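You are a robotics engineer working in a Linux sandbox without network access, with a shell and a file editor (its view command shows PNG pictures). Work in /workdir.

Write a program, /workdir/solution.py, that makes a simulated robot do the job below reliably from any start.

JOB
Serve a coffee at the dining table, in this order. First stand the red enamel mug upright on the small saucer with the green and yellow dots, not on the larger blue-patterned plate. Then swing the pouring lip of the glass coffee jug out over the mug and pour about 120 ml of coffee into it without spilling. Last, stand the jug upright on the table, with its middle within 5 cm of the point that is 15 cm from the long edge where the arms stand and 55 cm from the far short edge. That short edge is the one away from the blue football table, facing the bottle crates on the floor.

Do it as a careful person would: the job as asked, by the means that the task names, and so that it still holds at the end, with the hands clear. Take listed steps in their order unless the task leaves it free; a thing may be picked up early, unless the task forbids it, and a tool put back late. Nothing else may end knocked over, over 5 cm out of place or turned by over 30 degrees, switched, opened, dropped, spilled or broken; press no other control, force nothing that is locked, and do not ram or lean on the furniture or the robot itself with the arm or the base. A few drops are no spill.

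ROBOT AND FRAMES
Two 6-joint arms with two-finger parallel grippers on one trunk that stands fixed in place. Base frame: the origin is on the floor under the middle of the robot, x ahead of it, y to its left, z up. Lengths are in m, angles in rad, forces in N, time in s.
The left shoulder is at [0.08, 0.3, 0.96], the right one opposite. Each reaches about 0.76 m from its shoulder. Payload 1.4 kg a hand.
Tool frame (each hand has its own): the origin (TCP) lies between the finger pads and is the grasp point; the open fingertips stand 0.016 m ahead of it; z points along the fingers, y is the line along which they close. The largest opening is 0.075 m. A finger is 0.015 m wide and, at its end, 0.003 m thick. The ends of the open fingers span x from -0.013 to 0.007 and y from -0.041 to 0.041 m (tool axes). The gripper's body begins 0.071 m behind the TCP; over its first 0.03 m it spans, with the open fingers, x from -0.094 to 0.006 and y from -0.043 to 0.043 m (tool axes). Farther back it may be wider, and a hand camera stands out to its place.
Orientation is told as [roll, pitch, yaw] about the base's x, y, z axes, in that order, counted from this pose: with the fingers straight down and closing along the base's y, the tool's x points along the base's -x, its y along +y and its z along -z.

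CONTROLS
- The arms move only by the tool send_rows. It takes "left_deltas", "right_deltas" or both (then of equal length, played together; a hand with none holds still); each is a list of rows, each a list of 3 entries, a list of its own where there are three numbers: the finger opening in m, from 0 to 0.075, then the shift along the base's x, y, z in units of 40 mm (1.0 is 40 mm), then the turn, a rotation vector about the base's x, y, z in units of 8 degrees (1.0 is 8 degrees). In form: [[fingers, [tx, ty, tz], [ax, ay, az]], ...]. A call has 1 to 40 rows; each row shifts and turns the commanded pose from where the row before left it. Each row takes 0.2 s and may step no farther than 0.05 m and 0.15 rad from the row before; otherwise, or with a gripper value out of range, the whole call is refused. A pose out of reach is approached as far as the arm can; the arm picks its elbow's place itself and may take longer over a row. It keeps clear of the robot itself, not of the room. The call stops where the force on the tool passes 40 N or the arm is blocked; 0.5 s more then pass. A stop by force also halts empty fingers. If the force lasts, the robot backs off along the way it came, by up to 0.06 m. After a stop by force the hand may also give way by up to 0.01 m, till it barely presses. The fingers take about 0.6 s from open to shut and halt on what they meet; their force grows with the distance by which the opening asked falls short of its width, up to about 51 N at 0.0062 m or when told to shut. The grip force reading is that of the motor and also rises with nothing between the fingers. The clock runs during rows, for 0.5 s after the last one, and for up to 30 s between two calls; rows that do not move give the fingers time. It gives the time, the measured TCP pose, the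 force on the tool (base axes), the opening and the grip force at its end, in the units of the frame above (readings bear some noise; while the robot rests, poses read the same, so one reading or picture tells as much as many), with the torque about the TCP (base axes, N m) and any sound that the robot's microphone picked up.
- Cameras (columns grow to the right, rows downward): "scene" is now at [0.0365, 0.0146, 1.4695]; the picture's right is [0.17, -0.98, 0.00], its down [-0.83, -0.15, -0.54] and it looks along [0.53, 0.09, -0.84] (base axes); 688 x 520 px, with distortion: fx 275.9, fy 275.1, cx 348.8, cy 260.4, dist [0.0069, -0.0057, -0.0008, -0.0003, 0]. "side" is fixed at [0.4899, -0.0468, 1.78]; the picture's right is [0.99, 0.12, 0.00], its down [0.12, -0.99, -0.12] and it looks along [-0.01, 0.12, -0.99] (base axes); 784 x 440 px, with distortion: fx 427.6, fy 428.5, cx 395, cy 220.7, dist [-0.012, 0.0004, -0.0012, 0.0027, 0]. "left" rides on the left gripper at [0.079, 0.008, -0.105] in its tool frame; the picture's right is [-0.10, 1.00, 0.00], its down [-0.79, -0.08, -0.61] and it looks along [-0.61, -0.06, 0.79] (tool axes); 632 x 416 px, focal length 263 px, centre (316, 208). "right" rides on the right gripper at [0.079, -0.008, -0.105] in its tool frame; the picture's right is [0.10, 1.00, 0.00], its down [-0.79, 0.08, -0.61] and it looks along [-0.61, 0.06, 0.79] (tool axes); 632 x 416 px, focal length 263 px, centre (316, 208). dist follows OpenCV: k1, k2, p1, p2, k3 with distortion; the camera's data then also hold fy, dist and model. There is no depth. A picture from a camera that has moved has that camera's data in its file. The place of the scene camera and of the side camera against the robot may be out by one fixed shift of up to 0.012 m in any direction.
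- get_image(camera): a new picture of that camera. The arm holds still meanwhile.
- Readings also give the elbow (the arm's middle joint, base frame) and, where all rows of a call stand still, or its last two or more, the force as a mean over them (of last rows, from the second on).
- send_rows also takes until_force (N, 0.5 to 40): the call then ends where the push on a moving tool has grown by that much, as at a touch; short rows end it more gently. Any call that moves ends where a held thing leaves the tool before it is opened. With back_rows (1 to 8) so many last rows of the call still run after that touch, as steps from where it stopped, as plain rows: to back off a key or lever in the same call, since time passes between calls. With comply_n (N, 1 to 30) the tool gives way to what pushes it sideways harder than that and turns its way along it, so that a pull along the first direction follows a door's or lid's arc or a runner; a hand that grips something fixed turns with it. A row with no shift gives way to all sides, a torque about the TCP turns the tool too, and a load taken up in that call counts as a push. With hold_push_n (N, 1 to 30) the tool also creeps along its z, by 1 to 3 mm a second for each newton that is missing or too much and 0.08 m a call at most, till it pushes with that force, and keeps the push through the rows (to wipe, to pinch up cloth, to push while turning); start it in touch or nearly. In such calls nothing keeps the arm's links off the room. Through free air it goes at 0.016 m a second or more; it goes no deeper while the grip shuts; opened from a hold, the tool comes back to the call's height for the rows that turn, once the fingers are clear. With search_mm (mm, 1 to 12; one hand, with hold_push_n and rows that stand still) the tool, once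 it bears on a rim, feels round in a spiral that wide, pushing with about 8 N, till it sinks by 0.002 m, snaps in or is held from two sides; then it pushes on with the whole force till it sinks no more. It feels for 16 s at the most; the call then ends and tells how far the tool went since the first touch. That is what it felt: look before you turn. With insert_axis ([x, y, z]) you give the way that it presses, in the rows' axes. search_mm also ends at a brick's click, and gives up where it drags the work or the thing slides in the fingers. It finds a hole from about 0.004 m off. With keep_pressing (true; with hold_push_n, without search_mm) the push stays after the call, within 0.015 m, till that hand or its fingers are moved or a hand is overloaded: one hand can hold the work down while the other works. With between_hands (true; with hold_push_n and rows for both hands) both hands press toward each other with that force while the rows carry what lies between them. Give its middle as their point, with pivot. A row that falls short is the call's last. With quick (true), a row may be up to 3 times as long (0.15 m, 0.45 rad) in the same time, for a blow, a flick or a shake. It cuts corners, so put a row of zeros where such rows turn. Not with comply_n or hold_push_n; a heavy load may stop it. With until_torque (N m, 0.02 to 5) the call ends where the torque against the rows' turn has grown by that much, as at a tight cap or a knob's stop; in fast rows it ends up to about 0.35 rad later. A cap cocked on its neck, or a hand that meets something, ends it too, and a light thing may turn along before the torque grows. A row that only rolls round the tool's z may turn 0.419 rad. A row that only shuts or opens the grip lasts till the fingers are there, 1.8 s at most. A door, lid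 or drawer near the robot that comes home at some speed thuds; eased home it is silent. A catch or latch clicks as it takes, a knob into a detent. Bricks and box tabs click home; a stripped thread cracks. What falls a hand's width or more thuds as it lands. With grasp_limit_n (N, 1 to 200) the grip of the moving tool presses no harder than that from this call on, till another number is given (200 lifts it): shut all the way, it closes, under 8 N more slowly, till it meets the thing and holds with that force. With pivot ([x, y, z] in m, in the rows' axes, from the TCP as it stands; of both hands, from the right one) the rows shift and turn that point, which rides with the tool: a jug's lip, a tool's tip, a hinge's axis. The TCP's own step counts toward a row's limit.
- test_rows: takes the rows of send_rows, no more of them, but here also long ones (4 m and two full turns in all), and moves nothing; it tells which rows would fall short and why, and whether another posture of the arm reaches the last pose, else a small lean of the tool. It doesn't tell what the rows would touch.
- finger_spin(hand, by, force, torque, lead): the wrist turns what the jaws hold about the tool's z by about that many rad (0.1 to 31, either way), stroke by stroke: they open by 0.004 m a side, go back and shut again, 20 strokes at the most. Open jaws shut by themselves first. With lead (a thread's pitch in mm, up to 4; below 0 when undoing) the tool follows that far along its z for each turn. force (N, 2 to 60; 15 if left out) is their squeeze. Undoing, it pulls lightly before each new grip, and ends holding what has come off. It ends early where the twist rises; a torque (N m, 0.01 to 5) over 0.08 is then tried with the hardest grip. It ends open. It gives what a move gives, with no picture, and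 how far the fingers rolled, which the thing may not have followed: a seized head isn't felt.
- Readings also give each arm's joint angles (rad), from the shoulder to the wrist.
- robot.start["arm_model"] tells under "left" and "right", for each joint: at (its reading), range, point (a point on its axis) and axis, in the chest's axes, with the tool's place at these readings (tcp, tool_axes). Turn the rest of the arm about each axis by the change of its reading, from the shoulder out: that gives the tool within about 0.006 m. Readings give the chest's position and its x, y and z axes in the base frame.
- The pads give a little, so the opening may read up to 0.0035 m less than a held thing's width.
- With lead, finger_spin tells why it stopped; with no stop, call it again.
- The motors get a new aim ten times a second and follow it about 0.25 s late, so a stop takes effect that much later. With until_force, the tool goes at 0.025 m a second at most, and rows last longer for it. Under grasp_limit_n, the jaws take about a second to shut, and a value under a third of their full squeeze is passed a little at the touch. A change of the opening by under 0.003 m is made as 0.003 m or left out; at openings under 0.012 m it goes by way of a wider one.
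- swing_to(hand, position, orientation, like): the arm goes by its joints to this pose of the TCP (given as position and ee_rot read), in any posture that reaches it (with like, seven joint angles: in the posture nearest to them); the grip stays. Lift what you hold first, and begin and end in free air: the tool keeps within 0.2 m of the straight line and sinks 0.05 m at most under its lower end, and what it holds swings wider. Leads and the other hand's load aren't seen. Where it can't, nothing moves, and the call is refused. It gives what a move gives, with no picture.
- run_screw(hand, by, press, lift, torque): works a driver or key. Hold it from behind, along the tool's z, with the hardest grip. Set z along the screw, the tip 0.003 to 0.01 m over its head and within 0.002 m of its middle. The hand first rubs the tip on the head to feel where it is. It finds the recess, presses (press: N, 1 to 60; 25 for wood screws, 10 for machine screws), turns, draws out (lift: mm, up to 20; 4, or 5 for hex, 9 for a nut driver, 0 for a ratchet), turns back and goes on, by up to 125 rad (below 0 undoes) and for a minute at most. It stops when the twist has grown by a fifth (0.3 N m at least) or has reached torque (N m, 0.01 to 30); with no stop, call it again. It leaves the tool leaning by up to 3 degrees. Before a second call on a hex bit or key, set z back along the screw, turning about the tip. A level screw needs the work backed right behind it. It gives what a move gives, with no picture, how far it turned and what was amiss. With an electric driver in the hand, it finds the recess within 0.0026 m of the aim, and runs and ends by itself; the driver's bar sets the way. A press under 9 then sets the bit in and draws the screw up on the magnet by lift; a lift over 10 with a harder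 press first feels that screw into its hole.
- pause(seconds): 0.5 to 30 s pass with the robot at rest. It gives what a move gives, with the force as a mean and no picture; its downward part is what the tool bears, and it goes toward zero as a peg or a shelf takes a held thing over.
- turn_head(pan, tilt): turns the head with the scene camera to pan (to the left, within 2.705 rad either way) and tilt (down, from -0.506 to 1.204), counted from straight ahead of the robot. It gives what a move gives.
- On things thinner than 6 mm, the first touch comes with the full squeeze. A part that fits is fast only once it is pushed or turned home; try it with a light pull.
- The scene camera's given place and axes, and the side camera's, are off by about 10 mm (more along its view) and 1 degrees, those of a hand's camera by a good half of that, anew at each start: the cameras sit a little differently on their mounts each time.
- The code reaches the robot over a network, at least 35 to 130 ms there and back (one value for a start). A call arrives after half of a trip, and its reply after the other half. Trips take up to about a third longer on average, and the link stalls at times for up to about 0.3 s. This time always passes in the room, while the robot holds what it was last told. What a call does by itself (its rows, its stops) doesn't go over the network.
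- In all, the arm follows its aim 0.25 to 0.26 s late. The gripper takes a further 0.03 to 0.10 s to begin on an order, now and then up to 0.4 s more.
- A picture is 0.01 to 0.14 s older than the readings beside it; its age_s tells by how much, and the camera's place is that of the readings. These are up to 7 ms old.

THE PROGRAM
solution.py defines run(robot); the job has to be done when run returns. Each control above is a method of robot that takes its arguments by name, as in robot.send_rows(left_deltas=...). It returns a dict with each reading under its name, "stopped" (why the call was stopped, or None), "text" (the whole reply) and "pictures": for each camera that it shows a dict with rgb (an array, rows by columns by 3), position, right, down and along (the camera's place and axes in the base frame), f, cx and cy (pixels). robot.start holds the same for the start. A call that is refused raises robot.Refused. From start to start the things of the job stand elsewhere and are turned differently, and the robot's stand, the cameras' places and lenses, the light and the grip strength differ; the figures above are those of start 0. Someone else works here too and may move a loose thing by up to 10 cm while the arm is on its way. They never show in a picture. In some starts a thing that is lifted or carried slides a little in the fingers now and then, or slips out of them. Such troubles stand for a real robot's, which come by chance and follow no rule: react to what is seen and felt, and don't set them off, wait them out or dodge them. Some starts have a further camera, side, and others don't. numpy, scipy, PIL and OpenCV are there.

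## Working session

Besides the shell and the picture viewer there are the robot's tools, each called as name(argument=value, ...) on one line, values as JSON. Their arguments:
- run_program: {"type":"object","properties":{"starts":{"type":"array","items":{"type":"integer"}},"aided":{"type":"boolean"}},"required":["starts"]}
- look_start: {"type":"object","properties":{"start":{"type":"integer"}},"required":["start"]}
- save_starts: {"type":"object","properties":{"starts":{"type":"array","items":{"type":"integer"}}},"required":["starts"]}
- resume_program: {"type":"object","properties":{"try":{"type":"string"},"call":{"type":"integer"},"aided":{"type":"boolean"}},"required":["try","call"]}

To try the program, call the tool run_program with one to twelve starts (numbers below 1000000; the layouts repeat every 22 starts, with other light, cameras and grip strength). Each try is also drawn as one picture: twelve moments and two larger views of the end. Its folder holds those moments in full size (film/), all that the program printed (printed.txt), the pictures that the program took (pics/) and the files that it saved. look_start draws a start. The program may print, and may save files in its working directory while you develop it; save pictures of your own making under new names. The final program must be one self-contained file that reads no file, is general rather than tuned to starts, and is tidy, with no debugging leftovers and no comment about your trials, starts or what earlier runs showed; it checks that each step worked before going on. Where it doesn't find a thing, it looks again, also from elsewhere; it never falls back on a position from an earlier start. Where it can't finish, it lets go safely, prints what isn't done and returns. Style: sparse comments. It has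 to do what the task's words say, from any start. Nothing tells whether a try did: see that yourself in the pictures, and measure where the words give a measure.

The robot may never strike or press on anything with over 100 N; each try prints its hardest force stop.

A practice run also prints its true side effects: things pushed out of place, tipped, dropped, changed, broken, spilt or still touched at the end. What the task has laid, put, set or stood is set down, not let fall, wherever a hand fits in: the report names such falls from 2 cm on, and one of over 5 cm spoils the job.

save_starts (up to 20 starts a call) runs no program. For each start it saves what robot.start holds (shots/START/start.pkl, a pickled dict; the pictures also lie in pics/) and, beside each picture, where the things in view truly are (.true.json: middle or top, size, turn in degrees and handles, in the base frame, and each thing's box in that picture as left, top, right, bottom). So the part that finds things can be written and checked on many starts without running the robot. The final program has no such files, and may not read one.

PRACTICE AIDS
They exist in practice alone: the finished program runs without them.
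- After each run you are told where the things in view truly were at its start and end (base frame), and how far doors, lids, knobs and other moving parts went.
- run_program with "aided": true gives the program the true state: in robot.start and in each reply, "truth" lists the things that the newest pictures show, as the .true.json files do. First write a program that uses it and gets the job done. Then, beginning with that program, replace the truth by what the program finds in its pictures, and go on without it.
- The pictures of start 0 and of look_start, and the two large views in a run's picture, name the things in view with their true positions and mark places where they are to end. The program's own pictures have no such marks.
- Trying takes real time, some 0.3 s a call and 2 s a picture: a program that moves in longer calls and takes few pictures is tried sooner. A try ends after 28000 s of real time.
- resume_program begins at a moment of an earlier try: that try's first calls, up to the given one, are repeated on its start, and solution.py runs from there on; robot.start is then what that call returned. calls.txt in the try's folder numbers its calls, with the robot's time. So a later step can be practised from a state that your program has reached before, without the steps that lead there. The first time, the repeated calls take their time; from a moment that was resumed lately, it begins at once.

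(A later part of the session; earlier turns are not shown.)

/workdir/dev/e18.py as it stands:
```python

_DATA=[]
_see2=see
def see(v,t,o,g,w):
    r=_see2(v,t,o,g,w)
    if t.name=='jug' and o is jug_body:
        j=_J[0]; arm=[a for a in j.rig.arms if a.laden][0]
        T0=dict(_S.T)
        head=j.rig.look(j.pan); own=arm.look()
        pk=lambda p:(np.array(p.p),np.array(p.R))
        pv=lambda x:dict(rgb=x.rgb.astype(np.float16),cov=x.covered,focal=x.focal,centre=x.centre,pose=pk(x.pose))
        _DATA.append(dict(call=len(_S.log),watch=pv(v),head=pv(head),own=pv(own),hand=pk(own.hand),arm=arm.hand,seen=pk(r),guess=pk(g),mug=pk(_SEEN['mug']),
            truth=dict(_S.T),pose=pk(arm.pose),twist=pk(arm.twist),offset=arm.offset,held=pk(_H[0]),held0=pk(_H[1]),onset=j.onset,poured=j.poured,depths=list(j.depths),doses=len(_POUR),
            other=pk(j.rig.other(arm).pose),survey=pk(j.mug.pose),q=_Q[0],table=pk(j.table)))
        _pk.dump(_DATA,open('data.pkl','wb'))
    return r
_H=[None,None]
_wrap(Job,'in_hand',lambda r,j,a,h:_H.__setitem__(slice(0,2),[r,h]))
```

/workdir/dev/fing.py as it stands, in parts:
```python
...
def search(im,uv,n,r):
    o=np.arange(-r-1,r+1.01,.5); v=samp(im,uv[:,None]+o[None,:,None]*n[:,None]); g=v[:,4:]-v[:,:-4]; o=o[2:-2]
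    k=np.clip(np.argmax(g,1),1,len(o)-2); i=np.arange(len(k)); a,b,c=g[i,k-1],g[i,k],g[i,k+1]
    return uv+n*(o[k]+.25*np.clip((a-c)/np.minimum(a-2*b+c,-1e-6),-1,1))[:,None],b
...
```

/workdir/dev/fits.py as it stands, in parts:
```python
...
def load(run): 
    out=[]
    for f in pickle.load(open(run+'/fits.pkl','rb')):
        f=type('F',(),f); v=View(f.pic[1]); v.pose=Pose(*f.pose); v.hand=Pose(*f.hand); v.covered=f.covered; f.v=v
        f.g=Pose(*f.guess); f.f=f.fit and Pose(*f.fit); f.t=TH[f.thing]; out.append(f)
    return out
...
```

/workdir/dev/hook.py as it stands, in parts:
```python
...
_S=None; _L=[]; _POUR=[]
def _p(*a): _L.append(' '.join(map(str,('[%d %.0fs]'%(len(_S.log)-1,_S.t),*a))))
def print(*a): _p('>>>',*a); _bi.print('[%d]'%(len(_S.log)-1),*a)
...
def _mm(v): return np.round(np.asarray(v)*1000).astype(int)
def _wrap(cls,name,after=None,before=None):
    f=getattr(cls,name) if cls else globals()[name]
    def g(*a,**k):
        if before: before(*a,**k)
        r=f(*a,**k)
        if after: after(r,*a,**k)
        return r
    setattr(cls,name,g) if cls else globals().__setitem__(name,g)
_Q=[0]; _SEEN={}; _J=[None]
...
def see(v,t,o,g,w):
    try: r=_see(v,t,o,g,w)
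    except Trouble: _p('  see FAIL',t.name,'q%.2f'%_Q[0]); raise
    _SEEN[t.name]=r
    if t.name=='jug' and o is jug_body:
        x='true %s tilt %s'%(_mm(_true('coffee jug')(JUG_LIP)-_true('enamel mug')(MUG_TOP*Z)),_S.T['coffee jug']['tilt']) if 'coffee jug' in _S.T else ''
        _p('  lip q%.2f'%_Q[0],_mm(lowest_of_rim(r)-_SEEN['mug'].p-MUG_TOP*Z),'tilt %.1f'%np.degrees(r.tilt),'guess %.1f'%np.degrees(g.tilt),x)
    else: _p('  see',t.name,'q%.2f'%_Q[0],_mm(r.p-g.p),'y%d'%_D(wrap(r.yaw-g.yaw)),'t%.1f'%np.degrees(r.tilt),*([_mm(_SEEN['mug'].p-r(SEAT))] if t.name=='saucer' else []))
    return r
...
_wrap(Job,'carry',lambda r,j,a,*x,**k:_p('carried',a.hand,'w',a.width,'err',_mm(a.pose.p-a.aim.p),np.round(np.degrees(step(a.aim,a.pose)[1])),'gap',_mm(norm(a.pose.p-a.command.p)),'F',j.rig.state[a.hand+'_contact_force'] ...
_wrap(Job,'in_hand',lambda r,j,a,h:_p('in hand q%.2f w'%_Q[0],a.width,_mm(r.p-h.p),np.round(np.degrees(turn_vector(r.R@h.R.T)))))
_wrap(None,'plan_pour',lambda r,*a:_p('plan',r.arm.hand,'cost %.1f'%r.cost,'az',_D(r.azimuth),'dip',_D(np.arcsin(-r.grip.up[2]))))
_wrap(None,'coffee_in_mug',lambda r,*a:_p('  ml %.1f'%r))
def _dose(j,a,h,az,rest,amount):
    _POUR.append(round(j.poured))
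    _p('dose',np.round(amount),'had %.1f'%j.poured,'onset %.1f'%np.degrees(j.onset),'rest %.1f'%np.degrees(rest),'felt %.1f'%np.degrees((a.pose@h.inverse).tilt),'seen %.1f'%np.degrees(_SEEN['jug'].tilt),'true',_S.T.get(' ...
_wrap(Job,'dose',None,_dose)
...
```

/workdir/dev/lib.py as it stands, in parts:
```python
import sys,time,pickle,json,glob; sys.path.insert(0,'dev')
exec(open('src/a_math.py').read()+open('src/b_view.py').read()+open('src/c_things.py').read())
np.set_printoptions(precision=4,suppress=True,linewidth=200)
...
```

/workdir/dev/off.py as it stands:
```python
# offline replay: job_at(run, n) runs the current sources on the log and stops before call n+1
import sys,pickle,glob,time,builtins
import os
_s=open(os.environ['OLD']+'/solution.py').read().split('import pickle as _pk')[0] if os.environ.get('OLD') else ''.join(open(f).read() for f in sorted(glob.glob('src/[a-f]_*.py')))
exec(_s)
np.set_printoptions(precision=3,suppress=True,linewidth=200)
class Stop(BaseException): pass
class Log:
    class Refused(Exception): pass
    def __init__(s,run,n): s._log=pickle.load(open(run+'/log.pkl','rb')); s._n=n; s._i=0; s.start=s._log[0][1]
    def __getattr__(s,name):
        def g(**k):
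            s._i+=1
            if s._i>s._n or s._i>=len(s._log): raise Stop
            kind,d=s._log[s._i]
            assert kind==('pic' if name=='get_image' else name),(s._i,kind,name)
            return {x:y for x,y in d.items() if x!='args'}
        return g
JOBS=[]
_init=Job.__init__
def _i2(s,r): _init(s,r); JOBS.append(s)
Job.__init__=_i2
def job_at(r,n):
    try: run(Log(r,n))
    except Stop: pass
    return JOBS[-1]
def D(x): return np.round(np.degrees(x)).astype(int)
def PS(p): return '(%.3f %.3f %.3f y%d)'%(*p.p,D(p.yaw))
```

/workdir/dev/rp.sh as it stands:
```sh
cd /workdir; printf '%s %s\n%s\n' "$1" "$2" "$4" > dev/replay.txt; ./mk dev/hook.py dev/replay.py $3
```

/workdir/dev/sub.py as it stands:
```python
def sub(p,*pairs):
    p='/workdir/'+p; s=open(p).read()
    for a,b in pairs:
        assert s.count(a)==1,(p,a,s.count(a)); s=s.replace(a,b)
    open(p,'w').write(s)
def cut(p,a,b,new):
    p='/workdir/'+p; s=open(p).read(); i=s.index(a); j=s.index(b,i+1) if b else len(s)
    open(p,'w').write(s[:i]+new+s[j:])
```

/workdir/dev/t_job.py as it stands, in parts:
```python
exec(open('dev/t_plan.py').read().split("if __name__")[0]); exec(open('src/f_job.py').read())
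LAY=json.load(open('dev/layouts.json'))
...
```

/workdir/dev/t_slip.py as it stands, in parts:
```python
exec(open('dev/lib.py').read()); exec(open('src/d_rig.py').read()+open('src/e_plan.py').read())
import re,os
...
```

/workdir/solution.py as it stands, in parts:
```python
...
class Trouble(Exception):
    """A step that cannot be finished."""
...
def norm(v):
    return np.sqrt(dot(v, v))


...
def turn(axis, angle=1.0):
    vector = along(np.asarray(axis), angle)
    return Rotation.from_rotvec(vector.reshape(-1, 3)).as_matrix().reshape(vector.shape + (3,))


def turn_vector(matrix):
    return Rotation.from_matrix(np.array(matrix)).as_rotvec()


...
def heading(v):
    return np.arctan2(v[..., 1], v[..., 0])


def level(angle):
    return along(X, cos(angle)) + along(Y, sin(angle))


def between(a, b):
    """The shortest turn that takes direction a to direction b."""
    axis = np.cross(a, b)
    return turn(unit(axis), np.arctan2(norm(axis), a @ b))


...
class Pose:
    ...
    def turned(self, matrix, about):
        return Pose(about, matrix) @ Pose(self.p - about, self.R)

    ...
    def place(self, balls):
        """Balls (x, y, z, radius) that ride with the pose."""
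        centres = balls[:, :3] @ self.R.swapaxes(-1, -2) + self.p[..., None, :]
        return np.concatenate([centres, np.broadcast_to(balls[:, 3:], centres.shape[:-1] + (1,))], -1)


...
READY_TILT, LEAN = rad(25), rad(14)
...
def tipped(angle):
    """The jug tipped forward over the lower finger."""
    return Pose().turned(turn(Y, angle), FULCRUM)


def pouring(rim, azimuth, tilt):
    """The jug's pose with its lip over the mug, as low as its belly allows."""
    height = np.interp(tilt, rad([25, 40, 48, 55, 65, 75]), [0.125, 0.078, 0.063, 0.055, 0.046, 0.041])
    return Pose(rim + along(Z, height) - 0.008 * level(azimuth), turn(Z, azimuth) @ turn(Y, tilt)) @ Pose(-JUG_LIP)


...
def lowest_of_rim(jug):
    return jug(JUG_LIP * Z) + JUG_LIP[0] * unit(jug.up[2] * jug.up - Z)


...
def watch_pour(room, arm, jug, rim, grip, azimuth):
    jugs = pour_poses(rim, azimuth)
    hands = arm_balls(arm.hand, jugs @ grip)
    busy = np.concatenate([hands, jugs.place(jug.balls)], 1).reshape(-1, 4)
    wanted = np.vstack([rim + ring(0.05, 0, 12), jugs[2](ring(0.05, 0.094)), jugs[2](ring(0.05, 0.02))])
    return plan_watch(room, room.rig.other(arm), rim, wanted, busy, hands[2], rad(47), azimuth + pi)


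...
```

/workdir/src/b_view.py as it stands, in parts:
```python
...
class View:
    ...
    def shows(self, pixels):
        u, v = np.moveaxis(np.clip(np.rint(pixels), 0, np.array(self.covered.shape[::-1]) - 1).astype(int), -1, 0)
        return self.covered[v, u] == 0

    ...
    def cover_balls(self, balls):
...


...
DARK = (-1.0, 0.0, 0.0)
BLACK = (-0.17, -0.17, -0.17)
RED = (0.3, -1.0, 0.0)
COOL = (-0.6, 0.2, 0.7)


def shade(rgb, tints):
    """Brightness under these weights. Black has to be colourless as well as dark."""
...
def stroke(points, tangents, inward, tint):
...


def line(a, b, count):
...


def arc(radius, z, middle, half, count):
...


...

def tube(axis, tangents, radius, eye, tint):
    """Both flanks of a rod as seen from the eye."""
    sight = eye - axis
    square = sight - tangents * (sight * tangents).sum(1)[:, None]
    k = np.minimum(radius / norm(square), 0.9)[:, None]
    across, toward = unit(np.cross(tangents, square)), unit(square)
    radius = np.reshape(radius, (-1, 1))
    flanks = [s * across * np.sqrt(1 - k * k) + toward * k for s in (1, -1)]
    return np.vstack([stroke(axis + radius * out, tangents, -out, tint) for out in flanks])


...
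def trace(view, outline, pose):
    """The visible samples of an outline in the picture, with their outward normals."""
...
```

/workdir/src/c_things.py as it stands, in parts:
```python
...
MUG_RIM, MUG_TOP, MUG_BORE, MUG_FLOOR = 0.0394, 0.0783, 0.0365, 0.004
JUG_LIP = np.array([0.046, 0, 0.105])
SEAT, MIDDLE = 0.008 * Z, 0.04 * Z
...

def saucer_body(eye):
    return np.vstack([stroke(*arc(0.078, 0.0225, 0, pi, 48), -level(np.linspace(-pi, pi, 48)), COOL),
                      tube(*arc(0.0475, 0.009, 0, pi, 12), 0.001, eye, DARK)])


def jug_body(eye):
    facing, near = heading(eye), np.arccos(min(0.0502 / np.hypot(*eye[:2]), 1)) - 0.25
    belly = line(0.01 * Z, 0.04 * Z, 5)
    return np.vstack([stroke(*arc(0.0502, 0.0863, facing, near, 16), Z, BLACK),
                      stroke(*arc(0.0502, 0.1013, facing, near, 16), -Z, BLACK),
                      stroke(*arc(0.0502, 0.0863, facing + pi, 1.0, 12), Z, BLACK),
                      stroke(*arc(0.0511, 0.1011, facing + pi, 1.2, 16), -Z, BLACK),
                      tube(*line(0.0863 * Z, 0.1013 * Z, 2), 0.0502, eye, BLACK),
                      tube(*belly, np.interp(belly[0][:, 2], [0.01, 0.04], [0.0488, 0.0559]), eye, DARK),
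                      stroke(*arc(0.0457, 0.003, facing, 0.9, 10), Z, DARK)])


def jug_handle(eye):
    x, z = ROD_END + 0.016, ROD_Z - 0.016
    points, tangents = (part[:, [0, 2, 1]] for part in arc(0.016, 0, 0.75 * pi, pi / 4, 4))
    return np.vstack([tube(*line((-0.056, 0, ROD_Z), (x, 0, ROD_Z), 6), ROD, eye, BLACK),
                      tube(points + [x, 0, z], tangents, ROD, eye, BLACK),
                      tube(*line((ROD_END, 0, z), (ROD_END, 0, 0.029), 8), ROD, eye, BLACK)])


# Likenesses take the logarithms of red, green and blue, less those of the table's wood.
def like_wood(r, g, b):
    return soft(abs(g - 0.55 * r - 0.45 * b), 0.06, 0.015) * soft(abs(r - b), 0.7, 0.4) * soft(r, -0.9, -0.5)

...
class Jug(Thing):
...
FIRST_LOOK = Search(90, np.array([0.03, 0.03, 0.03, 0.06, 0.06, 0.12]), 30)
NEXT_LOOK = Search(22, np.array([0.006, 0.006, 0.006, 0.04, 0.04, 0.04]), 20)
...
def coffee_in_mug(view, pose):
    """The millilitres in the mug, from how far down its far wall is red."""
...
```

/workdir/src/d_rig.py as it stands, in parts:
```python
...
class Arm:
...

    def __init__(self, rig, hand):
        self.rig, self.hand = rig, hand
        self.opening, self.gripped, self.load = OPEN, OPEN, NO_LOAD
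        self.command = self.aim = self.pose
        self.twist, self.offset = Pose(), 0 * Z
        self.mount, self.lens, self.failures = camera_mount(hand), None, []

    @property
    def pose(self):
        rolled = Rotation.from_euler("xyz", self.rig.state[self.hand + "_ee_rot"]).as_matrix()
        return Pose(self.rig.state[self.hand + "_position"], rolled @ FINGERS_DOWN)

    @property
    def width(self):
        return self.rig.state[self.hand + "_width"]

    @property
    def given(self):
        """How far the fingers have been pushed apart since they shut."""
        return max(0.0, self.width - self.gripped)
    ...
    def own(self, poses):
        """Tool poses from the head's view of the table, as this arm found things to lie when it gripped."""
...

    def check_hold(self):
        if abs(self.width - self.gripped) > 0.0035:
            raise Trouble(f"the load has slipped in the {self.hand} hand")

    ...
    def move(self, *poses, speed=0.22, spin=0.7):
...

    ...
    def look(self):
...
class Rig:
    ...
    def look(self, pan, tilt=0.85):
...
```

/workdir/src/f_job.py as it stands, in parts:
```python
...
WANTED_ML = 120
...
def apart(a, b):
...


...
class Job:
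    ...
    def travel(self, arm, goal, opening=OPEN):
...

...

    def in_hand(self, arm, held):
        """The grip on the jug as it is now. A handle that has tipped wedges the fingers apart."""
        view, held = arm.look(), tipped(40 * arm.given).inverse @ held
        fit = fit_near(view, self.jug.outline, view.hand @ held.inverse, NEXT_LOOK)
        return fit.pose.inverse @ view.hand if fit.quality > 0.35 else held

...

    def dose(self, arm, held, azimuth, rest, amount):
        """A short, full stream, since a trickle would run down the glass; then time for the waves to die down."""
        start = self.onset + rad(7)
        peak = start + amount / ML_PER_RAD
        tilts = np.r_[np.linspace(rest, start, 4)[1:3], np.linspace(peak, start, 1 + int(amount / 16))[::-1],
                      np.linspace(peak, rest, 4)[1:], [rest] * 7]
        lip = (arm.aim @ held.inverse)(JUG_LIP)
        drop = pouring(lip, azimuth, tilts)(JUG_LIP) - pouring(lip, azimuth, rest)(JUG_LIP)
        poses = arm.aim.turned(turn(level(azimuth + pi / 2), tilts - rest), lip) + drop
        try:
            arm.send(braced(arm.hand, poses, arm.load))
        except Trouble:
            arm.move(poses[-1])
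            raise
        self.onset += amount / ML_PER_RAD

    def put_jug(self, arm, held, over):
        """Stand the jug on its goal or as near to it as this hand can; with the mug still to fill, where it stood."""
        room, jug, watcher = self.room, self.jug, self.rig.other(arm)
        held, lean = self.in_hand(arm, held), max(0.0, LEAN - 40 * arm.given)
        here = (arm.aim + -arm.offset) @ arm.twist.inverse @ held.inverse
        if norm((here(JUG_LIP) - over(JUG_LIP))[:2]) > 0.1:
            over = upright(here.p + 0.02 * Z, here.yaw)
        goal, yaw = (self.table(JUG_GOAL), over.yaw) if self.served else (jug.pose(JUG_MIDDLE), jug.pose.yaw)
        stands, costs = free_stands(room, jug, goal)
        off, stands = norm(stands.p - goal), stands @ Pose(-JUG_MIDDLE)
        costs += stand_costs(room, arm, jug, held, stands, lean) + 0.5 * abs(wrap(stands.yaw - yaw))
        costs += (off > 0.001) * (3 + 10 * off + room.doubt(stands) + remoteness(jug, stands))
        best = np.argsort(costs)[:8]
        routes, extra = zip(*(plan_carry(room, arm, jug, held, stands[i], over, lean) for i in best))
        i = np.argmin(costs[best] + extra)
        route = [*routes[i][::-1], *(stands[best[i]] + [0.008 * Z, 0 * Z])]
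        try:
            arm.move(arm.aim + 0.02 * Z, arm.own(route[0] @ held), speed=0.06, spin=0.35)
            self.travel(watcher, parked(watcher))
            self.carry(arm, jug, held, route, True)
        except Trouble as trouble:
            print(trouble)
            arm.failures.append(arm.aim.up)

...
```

```bash
cd /workdir && for r in 055_start36 055_start40 055_start32; do grep -n "carried\|in hand\|>>>\|survey\|!!" runs/$r/trace.txt | cut -c1-170; echo; done; OLD=runs/055_start36 python3 dev/t_slip2.py
```

```text
4:[13 10s] survey mug(0.654 0.312 0.760 y-27 t0) saucer(0.547 0.080 0.760 y0 t0) jug(0.706 -0.129 0.760 y3 t0) goal [ 0.64  -0.118] depth 43.5
12:[29 37s] carried left w 0.0047 err [2 1 7] [-1. -1. -0.] gap 5 F [-3.6, 3.1, -1.3]
17:[41 64s] survey mug(0.549 0.077 0.768 y-9 t0) saucer(0.546 0.081 0.760 y0 t0) jug(0.707 -0.129 0.760 y3 t0) goal [ 0.64  -0.118] depth 43.5
26:[59 94s] carried right w 0.0364 err [ 1  2 -9] [-0.  1. -0.] gap 9 F [7.1, 1.1, 0.5]
27:[61 99s] survey mug(0.549 0.077 0.768 y-9 t0) saucer(0.546 0.081 0.760 y-9 t0) jug(0.702 -0.120 0.760 y51 t0) goal [ 0.64  -0.118] depth 43.8
35:[75 126s] carried right w 0.0213 err [4 2 3] [ 1. -0.  0.] gap 52 F [3.1, 3.0, -8.3]
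36:[77 130s] in hand q0.22 w 0.0213 [-2  0 -3] [  0. -15.   0.]
37:[82 147s] carried right w 0.0361 err [ -1  -1 -13] [-0.  1.  0.] gap 13 F [3.2, 1.7, -3.7]
38:[82 147s] >>> the load has slipped in the right hand
39:[84 153s] survey mug(0.549 0.077 0.768 y-9 t0) saucer(0.546 0.081 0.760 y-9 t0) jug(0.829 0.025 0.760 y111 t0) goal [ 0.64  -0.118] depth 42.0
41:[84 153s] >>> no hand can move the jug by its rim
42:[85 153s] survey mug(0.549 0.077 0.768 y-9 t0) saucer(0.546 0.081 0.760 y-9 t0) jug(0.829 0.025 0.760 y111 t0) goal [ 0.64  -0.118] depth 42.0
44:[85 153s] >>> no hand can move the jug by its rim
45:[86 153s] survey mug(0.549 0.077 0.768 y-9 t0) saucer(0.546 0.081 0.760 y-9 t0) jug(0.829 0.025 0.760 y111 t0) goal [ 0.64  -0.118] depth 41.9
47:[86 153s] >>> no hand can move the jug by its rim
48:[87 153s] survey mug(0.549 0.077 0.768 y-9 t0) saucer(0.546 0.081 0.760 y-9 t0) jug(0.829 0.025 0.760 y111 t0) goal [ 0.64  -0.118] depth 42.1
50:[87 153s] >>> no hand can move the jug by its rim
51:[88 153s] survey mug(0.549 0.077 0.768 y-9 t0) saucer(0.546 0.081 0.760 y-9 t0) jug(0.829 0.025 0.760 y111 t0) goal [ 0.64  -0.118] depth 41.9
53:[88 153s] >>> no hand can move the jug by its rim
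54:[89 153s] survey mug(0.549 0.077 0.768 y-9 t0) saucer(0.546 0.081 0.760 y-9 t0) jug(0.829 0.025 0.760 y111 t0) goal [ 0.64  -0.118] depth 42.1
56:[89 153s] >>> no hand can move the jug by its rim
57:[89 153s] >>> Not done: the coffee is not poured
58:[89 153s] >>> Not done: the jug is not in its place
59:[89 153s] >>> END cpu 29 ml [] 0

4:[13 10s] survey mug(0.636 0.256 0.760 y-9 t0) saucer(0.545 -0.018 0.760 y0 t0) jug(0.555 -0.293 0.760 y-9 t0) goal [ 0.596 -0.308] depth 46.4
8:[19 22s] >>> the mug is not where it was expected
9:[22 28s] survey mug(0.553 0.200 0.760 y-9 t0) saucer(0.543 -0.018 0.760 y0 t0) jug(0.555 -0.293 0.760 y-9 t0) goal [ 0.596 -0.308] depth 46.4
17:[39 56s] carried left w 0.0056 err [2 0 8] [-1. -1. -0.] gap 5 F [-6.0, 3.5, -1.7]
22:[50 81s] survey mug(0.548 -0.022 0.768 y-9 t0) saucer(0.543 -0.018 0.760 y-9 t0) jug(0.556 -0.293 0.760 y-9 t0) goal [ 0.596 -0.308] depth 46.5
31:[67 110s] carried right w 0.0358 err [ 1  1 -6] [-0.  1.  0.] gap 7 F [5.4, 1.7, -1.4]
32:[69 115s] survey mug(0.548 -0.022 0.768 y-9 t0) saucer(0.545 -0.018 0.760 y-9 t0) jug(0.692 -0.202 0.760 y42 t0) goal [ 0.596 -0.308] depth 46.1
40:[85 142s] carried right w 0.0234 err [6 1 4] [ 1. -0. -0.] gap 58 F [4.5, 1.5, -7.5]
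41:[87 148s] in hand q0.37 w 0.0234 [-10   1  -7] [  6. -24.   3.]
42:[92 168s] carried right w 0.0363 err [-1  2 -8] [ 0.  1. -0.] gap 8 F [3.4, -1.4, -3.3]
43:[92 168s] >>> the load has slipped in the right hand
44:[94 174s] survey mug(0.548 -0.022 0.768 y-9 t0) saucer(0.543 -0.018 0.760 y-9 t0) jug(0.678 -0.190 0.760 y108 t0) goal [ 0.596 -0.308] depth 46.1
52:[110 202s] carried right w 0.0221 err [3 2 4] [ 2. -1.  0.] gap 56 F [3.8, 0.4, -8.1]
53:[112 208s] in hand q0.17 w 0.0221 [-1  0 -5] [  0. -15.   0.]
54:[117 228s] carried right w 0.036 err [ 0  3 -9] [ 0.  1. -0.] gap 9 F [3.6, -1.7, -3.5]
55:[117 228s] >>> the load has slipped in the right hand
56:[119 234s] survey mug(0.548 -0.022 0.768 y-9 t0) saucer(0.544 -0.018 0.760 y-9 t0) jug(0.723 -0.176 0.760 y114 t0) goal [ 0.596 -0.308] depth 45.6
65:[137 263s] carried right w 0.0358 err [ 1  0 -7] [-0.  1.  0.] gap 7 F [5.4, 1.0, 0.3]
66:[139 268s] survey mug(0.548 -0.022 0.768 y-9 t0) saucer(0.543 -0.018 0.760 y-9 t0) jug(0.685 -0.207 0.760 y75 t0) goal [ 0.596 -0.308] depth 46.1
74:[154 294s] carried right w 0.0146 err [4 2 7] [ 1. -1.  0.] gap 58 F [3.1, 2.2, -9.5]
75:[157 304s] in hand q0.42 w 0.0146 [ 1 -1  0] [ 0. -0. -0.]
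99:[183 322s] in hand q0.38 w 0.0142 [ 2 -3 -1] [ 2. -0. -1.]
100:[188 345s] carried right w 0.0365 err [ 0 -3 -9] [-0.  1. -0.] gap 9 F [3.6, -0.1, -4.8]
101:[190 350s] survey mug(0.548 -0.022 0.768 y-9 t0) saucer(0.544 -0.018 0.760 y-9 t0) jug(0.525 -0.409 0.760 y42 t0) goal [ 0.596 -0.308] depth 33.4
109:[206 375s] carried right w 0.0357 err [ 2  1 -3] [-0. -0. -0.] gap 3 F [5.2, 0.7, 0.8]
110:[208 379s] survey mug(0.548 -0.022 0.768 y-9 t0) saucer(0.544 -0.018 0.760 y-9 t0) jug(0.600 -0.302 0.760 y36 t0) goal [ 0.596 -0.308] depth 33.1
111:[208 379s] >>> END cpu 36 ml [0, 94] 114

4:[13 10s] survey mug(0.635 0.301 0.760 y-30 t0) saucer(0.541 0.086 0.760 y0 t0) jug(0.566 -0.199 0.760 y162 t0) goal [ 0.634 -0.308] depth 41.7
12:[27 33s] carried left w 0.0064 err [0 0 5] [-1. -1. -0.] gap 7 F [-8.1, 6.7, -1.2]
17:[39 56s] survey mug(0.543 0.079 0.768 y-15 t0) saucer(0.539 0.086 0.760 y-15 t0) jug(0.565 -0.199 0.760 y162 t0) goal [ 0.634 -0.308] depth 41.7
26:[55 84s] carried right w 0.0356 err [ 2  1 -7] [-0.  0. -0.] gap 7 F [7.0, 2.2, 0.1]
27:[57 89s] survey mug(0.544 0.079 0.768 y-15 t0) saucer(0.538 0.086 0.760 y-15 t0) jug(0.652 -0.082 0.760 y111 t0) goal [ 0.634 -0.308] depth 41.8
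34:[71 109s] >>> the grip on the jug is not sound
35:[75 119s] survey mug(0.544 0.079 0.768 y-15 t0) saucer(0.538 0.086 0.760 y-15 t0) jug(0.655 -0.086 0.760 y126 t0) goal [ 0.634 -0.308] depth 41.8
40:[84 134s] >>> the jug has shifted
41:[87 143s] survey mug(0.544 0.079 0.768 y-15 t0) saucer(0.538 0.086 0.760 y-15 t0) jug(0.660 -0.088 0.760 y135 t0) goal [ 0.634 -0.308] depth 42.2
45:[93 156s] >>> the jug is not where it was expected
46:[96 165s] survey mug(0.544 0.079 0.768 y-15 t0) saucer(0.538 0.086 0.760 y-15 t0) jug(0.661 -0.090 0.760 y123 t0) goal [ 0.634 -0.308] depth 42.1
55:[114 195s] carried right w 0.0364 err [ 3  0 -6] [ 0.  0. -0.] gap 7 F [6.8, 2.3, -0.6]
56:[116 200s] survey mug(0.543 0.079 0.768 y-15 t0) saucer(0.538 0.086 0.760 y-15 t0) jug(0.652 -0.069 0.760 y84 t0) goal [ 0.634 -0.308] depth 41.6
65:[135 231s] carried right w 0.0356 err [ 2  0 -7] [ 0.  0. -0.] gap 8 F [6.7, 2.6, 0.5]
66:[137 235s] survey mug(0.544 0.079 0.768 y-15 t0) saucer(0.538 0.086 0.760 y-15 t0) jug(0.679 -0.091 0.760 y69 t0) goal [ 0.634 -0.308] depth 40.9
74:[153 263s] carried right w 0.0252 err [ 3 -2  3] [ 2. -1. -0.] gap 55 F [1.4, 1.6, -8.0]
75:[155 267s] in hand q0.24 w 0.0252 [-2  0 -6] [  0. -24.   0.]
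76:[160 284s] carried right w 0.036 err [  2  -4 -14] [-2.  3.  0.] gap 15 F [4.0, 2.5, -4.2]
77:[160 284s] >>> the load has slipped in the right hand
78:[162 289s] survey mug(0.544 0.079 0.768 y-15 t0) saucer(0.538 0.086 0.760 y-15 t0) jug(0.702 -0.104 0.760 y30 t0) goal [ 0.634 -0.308] depth 41.1
86:[178 310s] >>> the jug is not where it was expected
87:[182 319s] survey mug(0.544 0.079 0.768 y-15 t0) saucer(0.538 0.086 0.760 y-15 t0) jug(0.693 -0.104 0.760 y24 t0) goal [ 0.634 -0.308] depth 40.9
96:[200 350s] carried right w 0.0356 err [ 2  1 -8] [-0.  0. -0.] gap 8 F [7.7, 1.5, 0.8]
97:[202 355s] survey mug(0.544 0.079 0.768 y-15 t0) saucer(0.538 0.086 0.760 y-15 t0) jug(0.659 -0.073 0.760 y54 t0) goal [ 0.634 -0.308] depth 41.7
105:[218 383s] carried right w 0.0252 err [ 2 -1  7] [ 3. -2. -1.] gap 49 F [5.9, 5.8, -10.7]
106:[220 387s] in hand q0.20 w 0.0252 [-2  0 -6] [  0. -24.   0.]
107:[225 404s] carried right w 0.036 err [ 0 -4 -9] [-0.  1.  0.] gap 10 F [3.5, 1.9, -3.5]
108:[225 404s] >>> the load has slipped in the right hand
109:[227 410s] survey mug(0.544 0.079 0.768 y-15 t0) saucer(0.538 0.086 0.760 y-15 t0) jug(0.706 -0.124 0.760 y30 t0) goal [ 0.634 -0.308] depth 41.8
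117:[243 438s] carried right w 0.0148 err [ 3 -1  6] [ 1. -1. -0.] gap 51 F [2.5, 2.9, -7.1]
118:[246 446s] in hand q0.31 w 0.0144 [0 0 0] [0. 0. 0.]
142:[272 464s] in hand q0.28 w 0.0144 [0 0 0] [0. 0. 0.]
143:[277 488s] carried right w 0.0364 err [  0  -1 -11] [ 1.  1. -0.] gap 11 F [4.4, 0.0, -5.3]
144:[279 494s] survey mug(0.544 0.079 0.768 y-15 t0) saucer(0.538 0.086 0.760 y-15 t0) jug(0.724 -0.295 0.760 y75 t0) goal [ 0.634 -0.308] depth 30.1
152:[298 524s] carried right w 0.0364 err [ 3 -1 -4] [-0. -0. -0.] gap 5 F [4.7, 0.1, 0.1]
153:[300 528s] survey mug(0.544 0.079 0.768 y-15 t0) saucer(0.538 0.086 0.760 y-15 t0) jug(0.626 -0.291 0.760 y69 t0) goal [ 0.634 -0.308] depth 29.5
154:[300 528s] >>> END cpu 53 ml [0, 77] 114

055_start36 true [0.521, 0.004, 0.961] 14 given 6.5 mug tilt 0
  q0.70 tilt 14 rot [-14  17   0] dc [-1.  0.  7.] 0.1s
  q0.47 tilt 3 rot [-1 18  0] dc [-9.  4.  5.] 0.3s
  q0.40 tilt 17 rot [16  9  0] dc [-16.  14.  11.] 0.3s
the mug is not where it was expected
the load has slipped in the right hand
055_start40 true [0.522, -0.106, 0.955] 24 given 6.7 mug tilt 3
  q0.51 tilt 18 rot [-18  19   0] dc [-3.  9. 13.] 0.3s
  q0.36 tilt 12 rot [-11  21   0] dc [-8. 10. 11.] 0.3s
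  q0.31 tilt 21 rot [21 12  0] dc [-23.  25.  18.] 0.4s
055_start39 true [0.503, -0.103, 0.96] 19 given 11.7 mug tilt 3
  q0.60 tilt 19 rot [ 3 36  0] dc [-14. -25.  10.] 0.3s
  q0.50 tilt 15 rot [ 6 31  0] dc [-14. -20.  11.] 0.3s
  q0.43 tilt 20 rot [17 28  0] dc [-20. -15.  14.] 0.4s
the grip on the jug is not sound
the jug has shifted
the jug is not where it was expected
055_start32 true [0.518, 0.0, 0.956] 13 given 10.4 mug tilt 1
  q0.61 tilt 15 rot [-2 31  0] dc [-15.   0.   6.] 0.2s
  q0.73 tilt 13 rot [ 0 30  0] dc [-15.   2.   6.] 0.1s
  q0.48 tilt 10 rot [ 9 20  0] dc [-18.  10.  11.] 0.3s
```

```bash
cd /workdir && cat > dev/t_grip.py <<'EOF'
import sys,glob,pickle,re
for r in sorted(sum((glob.glob('runs/%s_*/trace.txt'%a) for a in sys.argv[1:]),[])):
    T=open(r).read().split('\n'); L=pickle.load(open(r.replace('trace.txt','log.pkl'),'rb')); out=[]
    for a,b in zip(T,T[1:]):
        m=re.match(r'\[(\d+) .*took (\w+) (\w+) w (\S+) off (\[.*?\]) (\[.*?\])',a)
        if m:
            n=int(m[1]); w=float(m[4]); d=L[n-1][1]; w2=re.search(r' w (\S+)',b)
            out.append('%s%s F%.0f %.1f>%.1f'%(m[2][0],'H' if w>0.012 else '',d[m[3]+'_gripper_force'],w*1e3,float(w2[1])*1e3 if w2 else -1)+(' '+m[5]+m[6] if w>0.012 else ''))
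    print(r[5:16],' | '.join(o for o in out if 'H' in o))
EOF
python3 dev/t_grip.py 050 053 055
```

```text
050_start13 jH F53 15.6>18.6 [1 5 1][ 0.  0. -2.]
050_start17 jH F51 14.8>14.8 [-1  4  0][-0. -3. -2.]
050_start18 jH F56 15.0>15.0 [ 3  0 -1][ 1. -2. -0.]
050_start19 jH F60 14.7>14.6 [ 7  0 -1][ 0.  1. -1.]
050_start20 jH F59 14.7>-1.0 [ 8 -1  0][1. 1. 0.]
050_start21 jH F50 14.9>14.9 [ 7  0 -1][1. 0. 0.]
053_start20 jH F59 14.5>14.5 [ 7  0 -1][1. 1. 0.]
053_start22 jH F51 14.8>14.8 [-1  4  0][-1. -3. -2.]
053_start23 jH F53 15.3>14.9 [1 3 1][-2. -0. -1.]
053_start24 jH F60 15.0>14.4 [ 1  2 -1][ 0. -3. -1.]
053_start25 jH F55 14.6>14.6 [5 0 0][ 0. -0. -0.]
053_start26 jH F52 14.8>14.8 [ 3  0 -2][ 0. -2.  0.]
053_start27 jH F57 15.0>15.0 [2 0 0][-0. -2.  1.]
053_start28 jH F52 14.9>14.6 [ 5 -1  0][ 1.  0. -1.]
055_start29 jH F60 14.4>14.4 [ 5  1 -2][-0. -2.  1.]
055_start30 jH F50 14.9>14.9 [3 1 0][ 1. -1. -1.]
055_start31 jH F59 15.2>15.1 [-2 -3  0][ 0. -3.  1.]
055_start32 jH F56 14.8>25.2 [4 5 0][-1.  1. -1.] | jH F55 14.8>25.2 [4 9 0][-0.  1. -3.] | jH F56 14.8>14.8 [ 1  3 -2][-2. -4. -1.]
055_start33 jH F55 15.1>15.0 [1 2 0][ 1. -1. -1.]
055_start34 
055_start35 jH F53 15.2>14.8 [0 1 0][-1. -2. -2.]
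055_start36 jH F57 14.8>21.3 [6 2 1][-1.  1.  0.]
055_start37 jH F50 15.2>15.2 [3 3 0][ 1. -1. -1.]
055_start38 jH F50 14.7>14.5 [3 1 0][-1. -1. -1.]
055_start39 jH F51 15.0>26.7 [5 1 0][ 1. -0. -1.] | jH F52 15.5>14.5 [4 2 0][ 0. -1. -1.]
055_start40 jH F56 14.7>23.4 [4 0 0][-0. -1. -1.] | jH F56 15.4>22.1 [1 5 1][-1. -1. -2.] | jH F56 14.7>14.6 [5 2 1][-2. -0.  2.]
```

```bash
cd /workdir && rm -rf old/src5 && cp -r src old/src5 && cat > /tmp/p.py <<'EOF'
exec(open('/workdir/dev/sub.py').read())
sub('src/b_view.py',
 ('COOL = (-0.6, 0.2, 0.7)\n','COOL = (-0.6, 0.2, 0.7)\nGREY = (-1.0, 0.0, 0.8)\nDIM = (-0.4, -0.4, -0.4)\n'),
 ('def tube(axis,','''def hoop(radius, z, middle, half, count, side, tint):
    """An arc of the edge of a level surface, which lies outside it (side 1) or inside it (side -1)."""
    points, tangents = arc(radius, z, middle, half, count)
    return stroke(points, tangents, side * np.cross(tangents, Z), tint)


def tube(axis,'''))
cut('src/c_things.py','def saucer_body','def jug_handle','''def saucer_body(eye):
    return np.vstack([hoop(0.078, 0.0225, 0, pi, 48, -1, COOL), tube(*arc(0.0475, 0.009, 0, pi, 12), 0.001, eye, DARK)])


def jug_belly(eye):
    wall = line(0.01 * Z, 0.04 * Z, 5)
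    return np.vstack([tube(*wall, np.interp(wall[0][:, 2], [0.01, 0.04], [0.0488, 0.0559]), eye, DARK),
                      stroke(*arc(0.0457, 0.003, heading(eye), 0.9, 10), Z, DARK)])


def jug_body(eye):
    facing, near = heading(eye), np.arccos(min(0.0502 / np.hypot(*eye[:2]), 1)) - 0.25
    return np.vstack([stroke(*arc(0.0502, 0.0863, facing, near, 16), Z, BLACK),
                      stroke(*arc(0.0502, 0.1013, facing, near, 16), -Z, BLACK),
                      stroke(*arc(0.0502, 0.0863, facing + pi, 1.0, 12), Z, BLACK),
                      stroke(*arc(0.0511, 0.1011, facing + pi, 1.2, 16), -Z, BLACK),
                      tube(*line(0.0863 * Z, 0.1013 * Z, 2), 0.0502, eye, BLACK), jug_belly(eye)])


def jug_mouth(eye):
    """The jug tipped toward the eye: its band mirrors the table then, all but the top face."""
    facing = heading(eye)
    return np.vstack([hoop(0.0509, 0.1013, facing, pi, 48, -1, GREY), hoop(0.0472, 0.1013, facing + pi, 1.4, 14, 1, GREY),
                      hoop(0.0445, 0.105, facing / 2, 0.8, 10, -1, DIM),
                      stroke(*arc(0.0502, 0.0863, facing + pi, 1.0, 10), Z, DARK), jug_belly(eye)])


''')
sub('src/d_rig.py',
 ('''    @property
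    def given(self):
        """How far the fingers have been pushed apart since they shut."""
        return max(0.0, self.width - self.gripped)
''','''    @property
    def wedged(self):
        """The angle by which a handle has tipped between the fingers, from how far it has pushed them apart."""
        return 50 * max(0.0, self.width - self.gripped)
'''),
 ('''    def check_hold''','''    def common(self, pose):
        """The reverse of `own`."""
        return (pose + -self.offset) @ self.twist.inverse

    def check_hold'''))
cut('src/f_job.py','    def in_hand','    def dose','''    def watch_mug(self, watcher):
        """The watching hand's view, set right by the mug that it shows."""
        view, mug = watcher.look(), self.mug.pose
        seen = see(view, self.mug, self.mug.body, mug, FIRST_LOOK)
        view.pose = view.pose.turned(between(seen.up, Z), seen.p) + (mug.p - seen.p)
        self.poured = coffee_in_mug(view, mug)
        self.jug.weight = Jug.weight - 0.0098 * self.poured
        view.cover_balls(mug.place(self.mug.balls))
        return view

    def pour(self, plan, held, ready):
        """Pour in doses; between them the other hand's camera reads the mug and steers the lip."""
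        _, arm, grip, azimuth = plan
        watcher, mug, axis = self.rig.other(arm), self.mug.pose, level(azimuth + pi / 2)
        self.travel(watcher, watch_pour(self.room, arm, self.jug, mug(MUG_TOP * Z), grip, azimuth)[0])
        arm.check_hold()
        held = tipped(arm.wedged).inverse @ held
        arm.move(arm.own(ready @ held), speed=0.06, spin=0.35)
        self.onset = self.onset or rad(57.2 - 850 * (np.median(self.depths) - 0.044))
        link, misreadings, attempt, dosed = None, [0.0], 0, False
        while attempt < 7 and self.onset < rad(80):
            view, felt = self.watch_mug(watcher), arm.common(arm.pose) @ held.inverse
            if self.poured > WANTED_ML - 7:
                self.served = True
                return
            arm.check_hold()
            if not link and apart(mug, see(view, self.saucer, self.saucer.body, mug + -SEAT, NEXT_LOOK)) > 0.03:
                raise Trouble("the mug is off the saucer")
            jug = see(view, self.jug, jug_mouth, link @ felt if link else felt, NEXT_LOOK if link else FIRST_LOOK)
            if norm((lowest_of_rim(jug) - lowest_of_rim(felt))[:2]) > 0.03 + 0.008 * self.setbacks:
                raise Trouble("the lip is not where the arm should have it")
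            link = jug @ felt.inverse
            if not dosed:
                misreadings.append(jug.tilt - felt.tilt)
                tilt = felt.tilt + np.mean(misreadings) + rad(2)
            rest = max(tilt, self.onset - rad(12))
            miss = pouring(mug(MUG_TOP * Z), azimuth, rest)(JUG_LIP) - lowest_of_rim(jug)
            if rest - tilt < rad(3) and norm(miss) < 0.005 + 0.001 * attempt:
                self.dose(arm, held, azimuth, tilt, min(WANTED_ML + 1 - self.poured, 75))
                attempt, dosed = 0, True
            else:
                aim = arm.aim.turned(turn(axis, rest - tilt), (arm.aim @ held.inverse)(JUG_LIP))
                arm.move(aim + miss * (1 if attempt == 0 else 0.75), speed=0.05, spin=0.2)
                tilt, attempt = rest, attempt + 1
        raise Trouble("the lip does not come over the mug" if attempt else "no more coffee comes")

''')
sub('src/f_job.py',
 ('''        held, lean = self.in_hand(arm, held), max(0.0, LEAN - 40 * arm.given)
        here = (arm.aim + -arm.offset) @ arm.twist.inverse @ held.inverse
''','''        # Of a jug that has tipped in the fingers, the table rights the last few degrees.
        pitch = max(0.0, arm.wedged - rad(12))
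        held, lean = tipped(pitch).inverse @ held, max(0.0, LEAN - pitch)
        here = arm.common(arm.aim) @ held.inverse
'''))
sub('dev/hook.py',
 ("_wrap(Job,'in_hand',lambda r,j,a,h:_p('in hand q%.2f w'%_Q[0],a.width,_mm(r.p-h.p),np.round(np.degrees(turn_vector(r.R@h.R.T)))))\n",""),
 ("o is jug_body","o is jug_mouth"),
 ("_mm(lowest_of_rim(r)-_SEEN['mug'].p-MUG_TOP*Z)","_mm(lowest_of_rim(r)-_J[0].mug.pose(MUG_TOP*Z))"),
 ("'felt %.1f'%np.degrees((a.pose@h.inverse).tilt)","'felt %.1f'%np.degrees((a.common(a.pose)@h.inverse).tilt)"))
open('/workdir/dev/e18.py','w').write('''
_DATA=[]
_see2=see
def see(v,t,o,g,w):
    r=_see2(v,t,o,g,w)
    if t.name=='jug' and o is jug_mouth:
        j=_J[0]; arm=[a for a in j.rig.arms if a.laden][0]; held=_sys._getframe(1).f_locals['held']
        pk=lambda p:(np.array(p.p),np.array(p.R))
        pv=lambda x:dict(rgb=x.rgb.astype(np.float16),cov=x.covered,focal=x.focal,centre=x.centre,pose=pk(x.pose))
        _DATA.append(dict(call=len(_S.log),watch=pv(v),arm=arm.hand,seen=pk(r),guess=pk(g),mug=pk(j.mug.pose),
            truth=dict(_S.T),pose=pk(arm.pose),twist=pk(arm.twist),offset=arm.offset,held=pk(held),onset=j.onset,poured=j.poured,depths=list(j.depths),doses=len(_POUR),
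            other=pk(j.rig.other(arm).pose),survey=pk(j.mug.pose),q=_Q[0],table=pk(j.table)))
        _pk.dump(_DATA,open('data.pkl','wb'))
    return r
''')
EOF
python3 /tmp/p.py && ./mk dev/hook.py dev/e18.py && python3 -c "import ast;ast.parse(open('solution.py').read())" && sed -n 70,80p runs/055_start36/calls.txt | cut -c1-150; sed -n 25,36p runs/055_start36/trace.txt | cut -c1-150
```

```text
70 115.2 s get_image
71 116.7 s send_rows
72 116.8 s get_image
73 118.8 s send_rows
74 118.8 s get_image
75 125.6 s send_rows
76 129.8 s send_rows
77 129.9 s get_image
78 132.2 s send_rows
79 136.3 s send_rows
80 143.1 s send_rows
[56 84s] took jug right w 0.0086 off [ 9 -6  3] [-0.  0. -2.] offset [-11   3   1]
[59 94s] carried right w 0.0364 err [ 1  2 -9] [-0.  1. -0.] gap 9 F [7.1, 1.1, 0.5]
[61 99s] survey mug(0.549 0.077 0.768 y-9 t0) saucer(0.546 0.081 0.760 y-9 t0) jug(0.702 -0.120 0.760 y51 t0) goal [ 0.64  -0.118] depth 43.8
[61 99s] plan right cost 1.9 az 60 dip 0
[63 108s]   see jug q0.56 [-8  2  0] y0 t4.2
[67 112s]   see jug q0.54 [ 0 -5  4] y-1 t4.3
[70 115s]   see jug q0.47 [ 0 -1  1] y1 t4.6
[72 117s]   see jug q0.44 [0 0 1] y0 t5.2
[74 119s]   see jug q0.43 [-2  0  2] y1 t7.5
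[74 119s] took jug right w 0.0148 off [6 2 1] [-1.  1.  0.] offset [-10  -4   9]
[75 126s] carried right w 0.0213 err [4 2 3] [ 1. -0.  0.] gap 52 F [3.1, 3.0, -8.3]
[77 130s] in hand q0.22 w 0.0213 [-2  0 -3] [  0. -15.   0.]
```

run_program(starts=[32,36,39,40], aided=true)

```text
start 32: the program ran to its end; ended at 313 s after 163 calls; force stops 0; side effects: none; picture: runs/060_start32/film.png
truly, at the start (base frame, m): enamel mug middle [0.643, 0.286, 0.799], turned -29.0 degrees; painted saucer middle [0.544, 0.082, 0.772], turned 98.0 degrees; coffee jug middle [0.593, -0.212, 0.812], turned 74.0 degrees; four-six domino middle [0.623, -0.525, 0.765], turned 146.0 degrees; blue-rimmed glass middle [0.725, 0.47, 0.818], turned 10.0 degrees; six-six domino middle [0.702, -0.514, 0.765], turned -169.0 degrees; blank-one domino middle [0.628, -0.606, 0.765], turned -111.0 degrees; one-three domino middle [0.71, -0.598, 0.765], turned 95.0 degrees
truly, at the end (base frame, m): enamel mug middle [0.557, 0.076, 0.807], turned -12.0 degrees; painted saucer middle [0.544, 0.082, 0.772], turned 98.0 degrees; coffee jug middle [0.63, -0.326, 0.812], turned -1.0 degrees; dining table top [0.9, -0.15, 0.76], turned 0.0 degrees
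[15] the mug has been moved
[70] the jug has shifted
[79] the jug has shifted
[163] END cpu 46 ml [0, 74, 105] 122

start 36: the program ran to its end; ended at 414 s after 229 calls; force stops 0; side effects: none; picture: runs/060_start36/film.png
truly, at the start (base frame, m): enamel mug middle [0.662, 0.3, 0.799], turned -28.0 degrees; painted saucer middle [0.54, 0.077, 0.772], turned -91.0 degrees; coffee jug middle [0.672, -0.138, 0.812], turned -86.0 degrees; dining table top [0.9, 0.05, 0.76], turned 0.0 degrees; four-six domino middle [0.623, -0.325, 0.765], turned 146.0 degrees; blank-one domino middle [0.628, -0.406, 0.765], turned -111.0 degrees; one-two domino middle [0.636, -0.486, 0.765], turned 72.0 degrees; six-six domino middle [0.702, -0.314, 0.765], turned -169.0 degrees; one-three domino middle [0.71, -0.398, 0.765], turned 95.0 degrees; two-six domino middle [0.625, -0.568, 0.765], turned 58.0 degrees; two-five domino middle [0.713, -0.483, 0.765], turned 116.0 degrees; blank-two domino middle [0.785, -0.318, 0.765], turned 143.0 degrees; three-four domino middle [0.786, -0.4, 0.765], turned 100.0 degrees; two-two domino middle [0.716, -0.577, 0.765], turned -17.0 degrees; blank-three domino middle [0.785, -0.477, 0.765], turned 155.0 degrees
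truly, at the end (base frame, m): enamel mug middle [0.553, 0.071, 0.807], turned -5.0 degrees; painted saucer middle [0.54, 0.077, 0.772], turned -91.0 degrees; coffee jug middle [0.641, -0.124, 0.812], turned 41.0 degrees; dining table top [0.9, 0.05, 0.76], turned 0.0 degrees
[28] the left arm stopped: stopped in row 17 (left hand): the held thing left the tool; the commanded pose is now the measured one
[77] the right arm stopped: stopped in row 13 (right hand): the held thing left the tool; the commanded pose is now the measured one
[115] the jug cannot be carried with this grip
[131] the jug cannot be carried with this grip
[148] the right arm stopped: stopped in row 13 (right hand): the held thing left the tool; the commanded pose is now the measured one
[229] END cpu 55 ml [0, 78] 116

start 39: the program ran to its end; ended at 187 s after 103 calls; force stops 0; side effects: none; picture: runs/060_start39/film.png
truly, at the start (base frame, m): enamel mug middle [0.6, 0.158, 0.799], turned -132.0 degrees; painted saucer middle [0.527, -0.032, 0.772], turned -119.0 degrees; coffee jug middle [0.501, -0.272, 0.812], turned 103.0 degrees; dining table top [0.85, -0.2, 0.76], turned 0.0 degrees; blue-rimmed glass middle [0.675, 0.42, 0.818], turned 10.0 degrees; four-six domino middle [0.573, -0.575, 0.765], turned 146.0 degrees; six-six domino middle [0.652, -0.564, 0.765], turned -169.0 degrees; green chilli sauce bottle middle [0.747, 0.13, 0.837], turned -90.0 degrees; palm basket middle [0.747, -0.1, 0.796], turned 0.0 degrees; tostada middle [0.747, -0.1, 0.783], turned 180.0 degrees; tostada middle [0.747, -0.1, 0.779], turned 0.0 degrees; tostada middle [0.747, -0.1, 0.771], turned -144.0 degrees; blank-one domino middle [0.578, -0.656, 0.765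], turned -111.0 degrees; blank-two domino middle [0.735, -0.568, 0.765], turned 143.0 degrees
truly, at the end (base frame, m): enamel mug middle [0.508, -0.043, 0.807], turned -161.0 degrees; painted saucer middle [0.527, -0.032, 0.772], turned -119.0 degrees; coffee jug middle [0.58, -0.391, 0.812], turned 1.0 degrees; dining table top [0.85, -0.2, 0.76], turned 0.0 degrees; four-six domino middle [0.573, -0.575, 0.765], turned 146.0 degrees
[97] the right arm fell short with its load
[103] END cpu 22 ml [0, 98] 115

start 40: the program ran to its end; ended at 277 s after 140 calls; force stops 0; side effects: none; picture: runs/060_start40/film.png
truly, at the start (base frame, m): enamel mug middle [0.639, 0.245, 0.799], turned -7.0 degrees; painted saucer middle [0.532, -0.026, 0.772], turned -122.0 degrees; coffee jug middle [0.517, -0.297, 0.812], turned -99.0 degrees; four-six domino middle [0.573, -0.525, 0.765], turned 146.0 degrees; blue-rimmed glass middle [0.675, 0.47, 0.818], turned 10.0 degrees; six-six domino middle [0.652, -0.514, 0.765], turned -169.0 degrees; blank-one domino middle [0.578, -0.606, 0.765], turned -111.0 degrees; one-three domino middle [0.66, -0.598, 0.765], turned 95.0 degrees; green chilli sauce bottle middle [0.791, 0.18, 0.837], turned -90.0 degrees; blank-two domino middle [0.735, -0.518, 0.765], turned 143.0 degrees; one-two domino middle [0.586, -0.686, 0.765], turned 72.0 degrees
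truly, at the end (base frame, m): enamel mug middle [0.545, -0.033, 0.807], turned -4.0 degrees; painted saucer middle [0.532, -0.026, 0.772], turned -122.0 degrees; coffee jug middle [0.565, -0.328, 0.812], turned -56.0 degrees; four-six domino middle [0.573, -0.525, 0.765], turned 146.0 degrees; blank-one domino middle [0.578, -0.606, 0.765], turned -111.0 degrees
[81] the load has slipped in the right hand
[140] END cpu 33 ml [0, 89] 118
```

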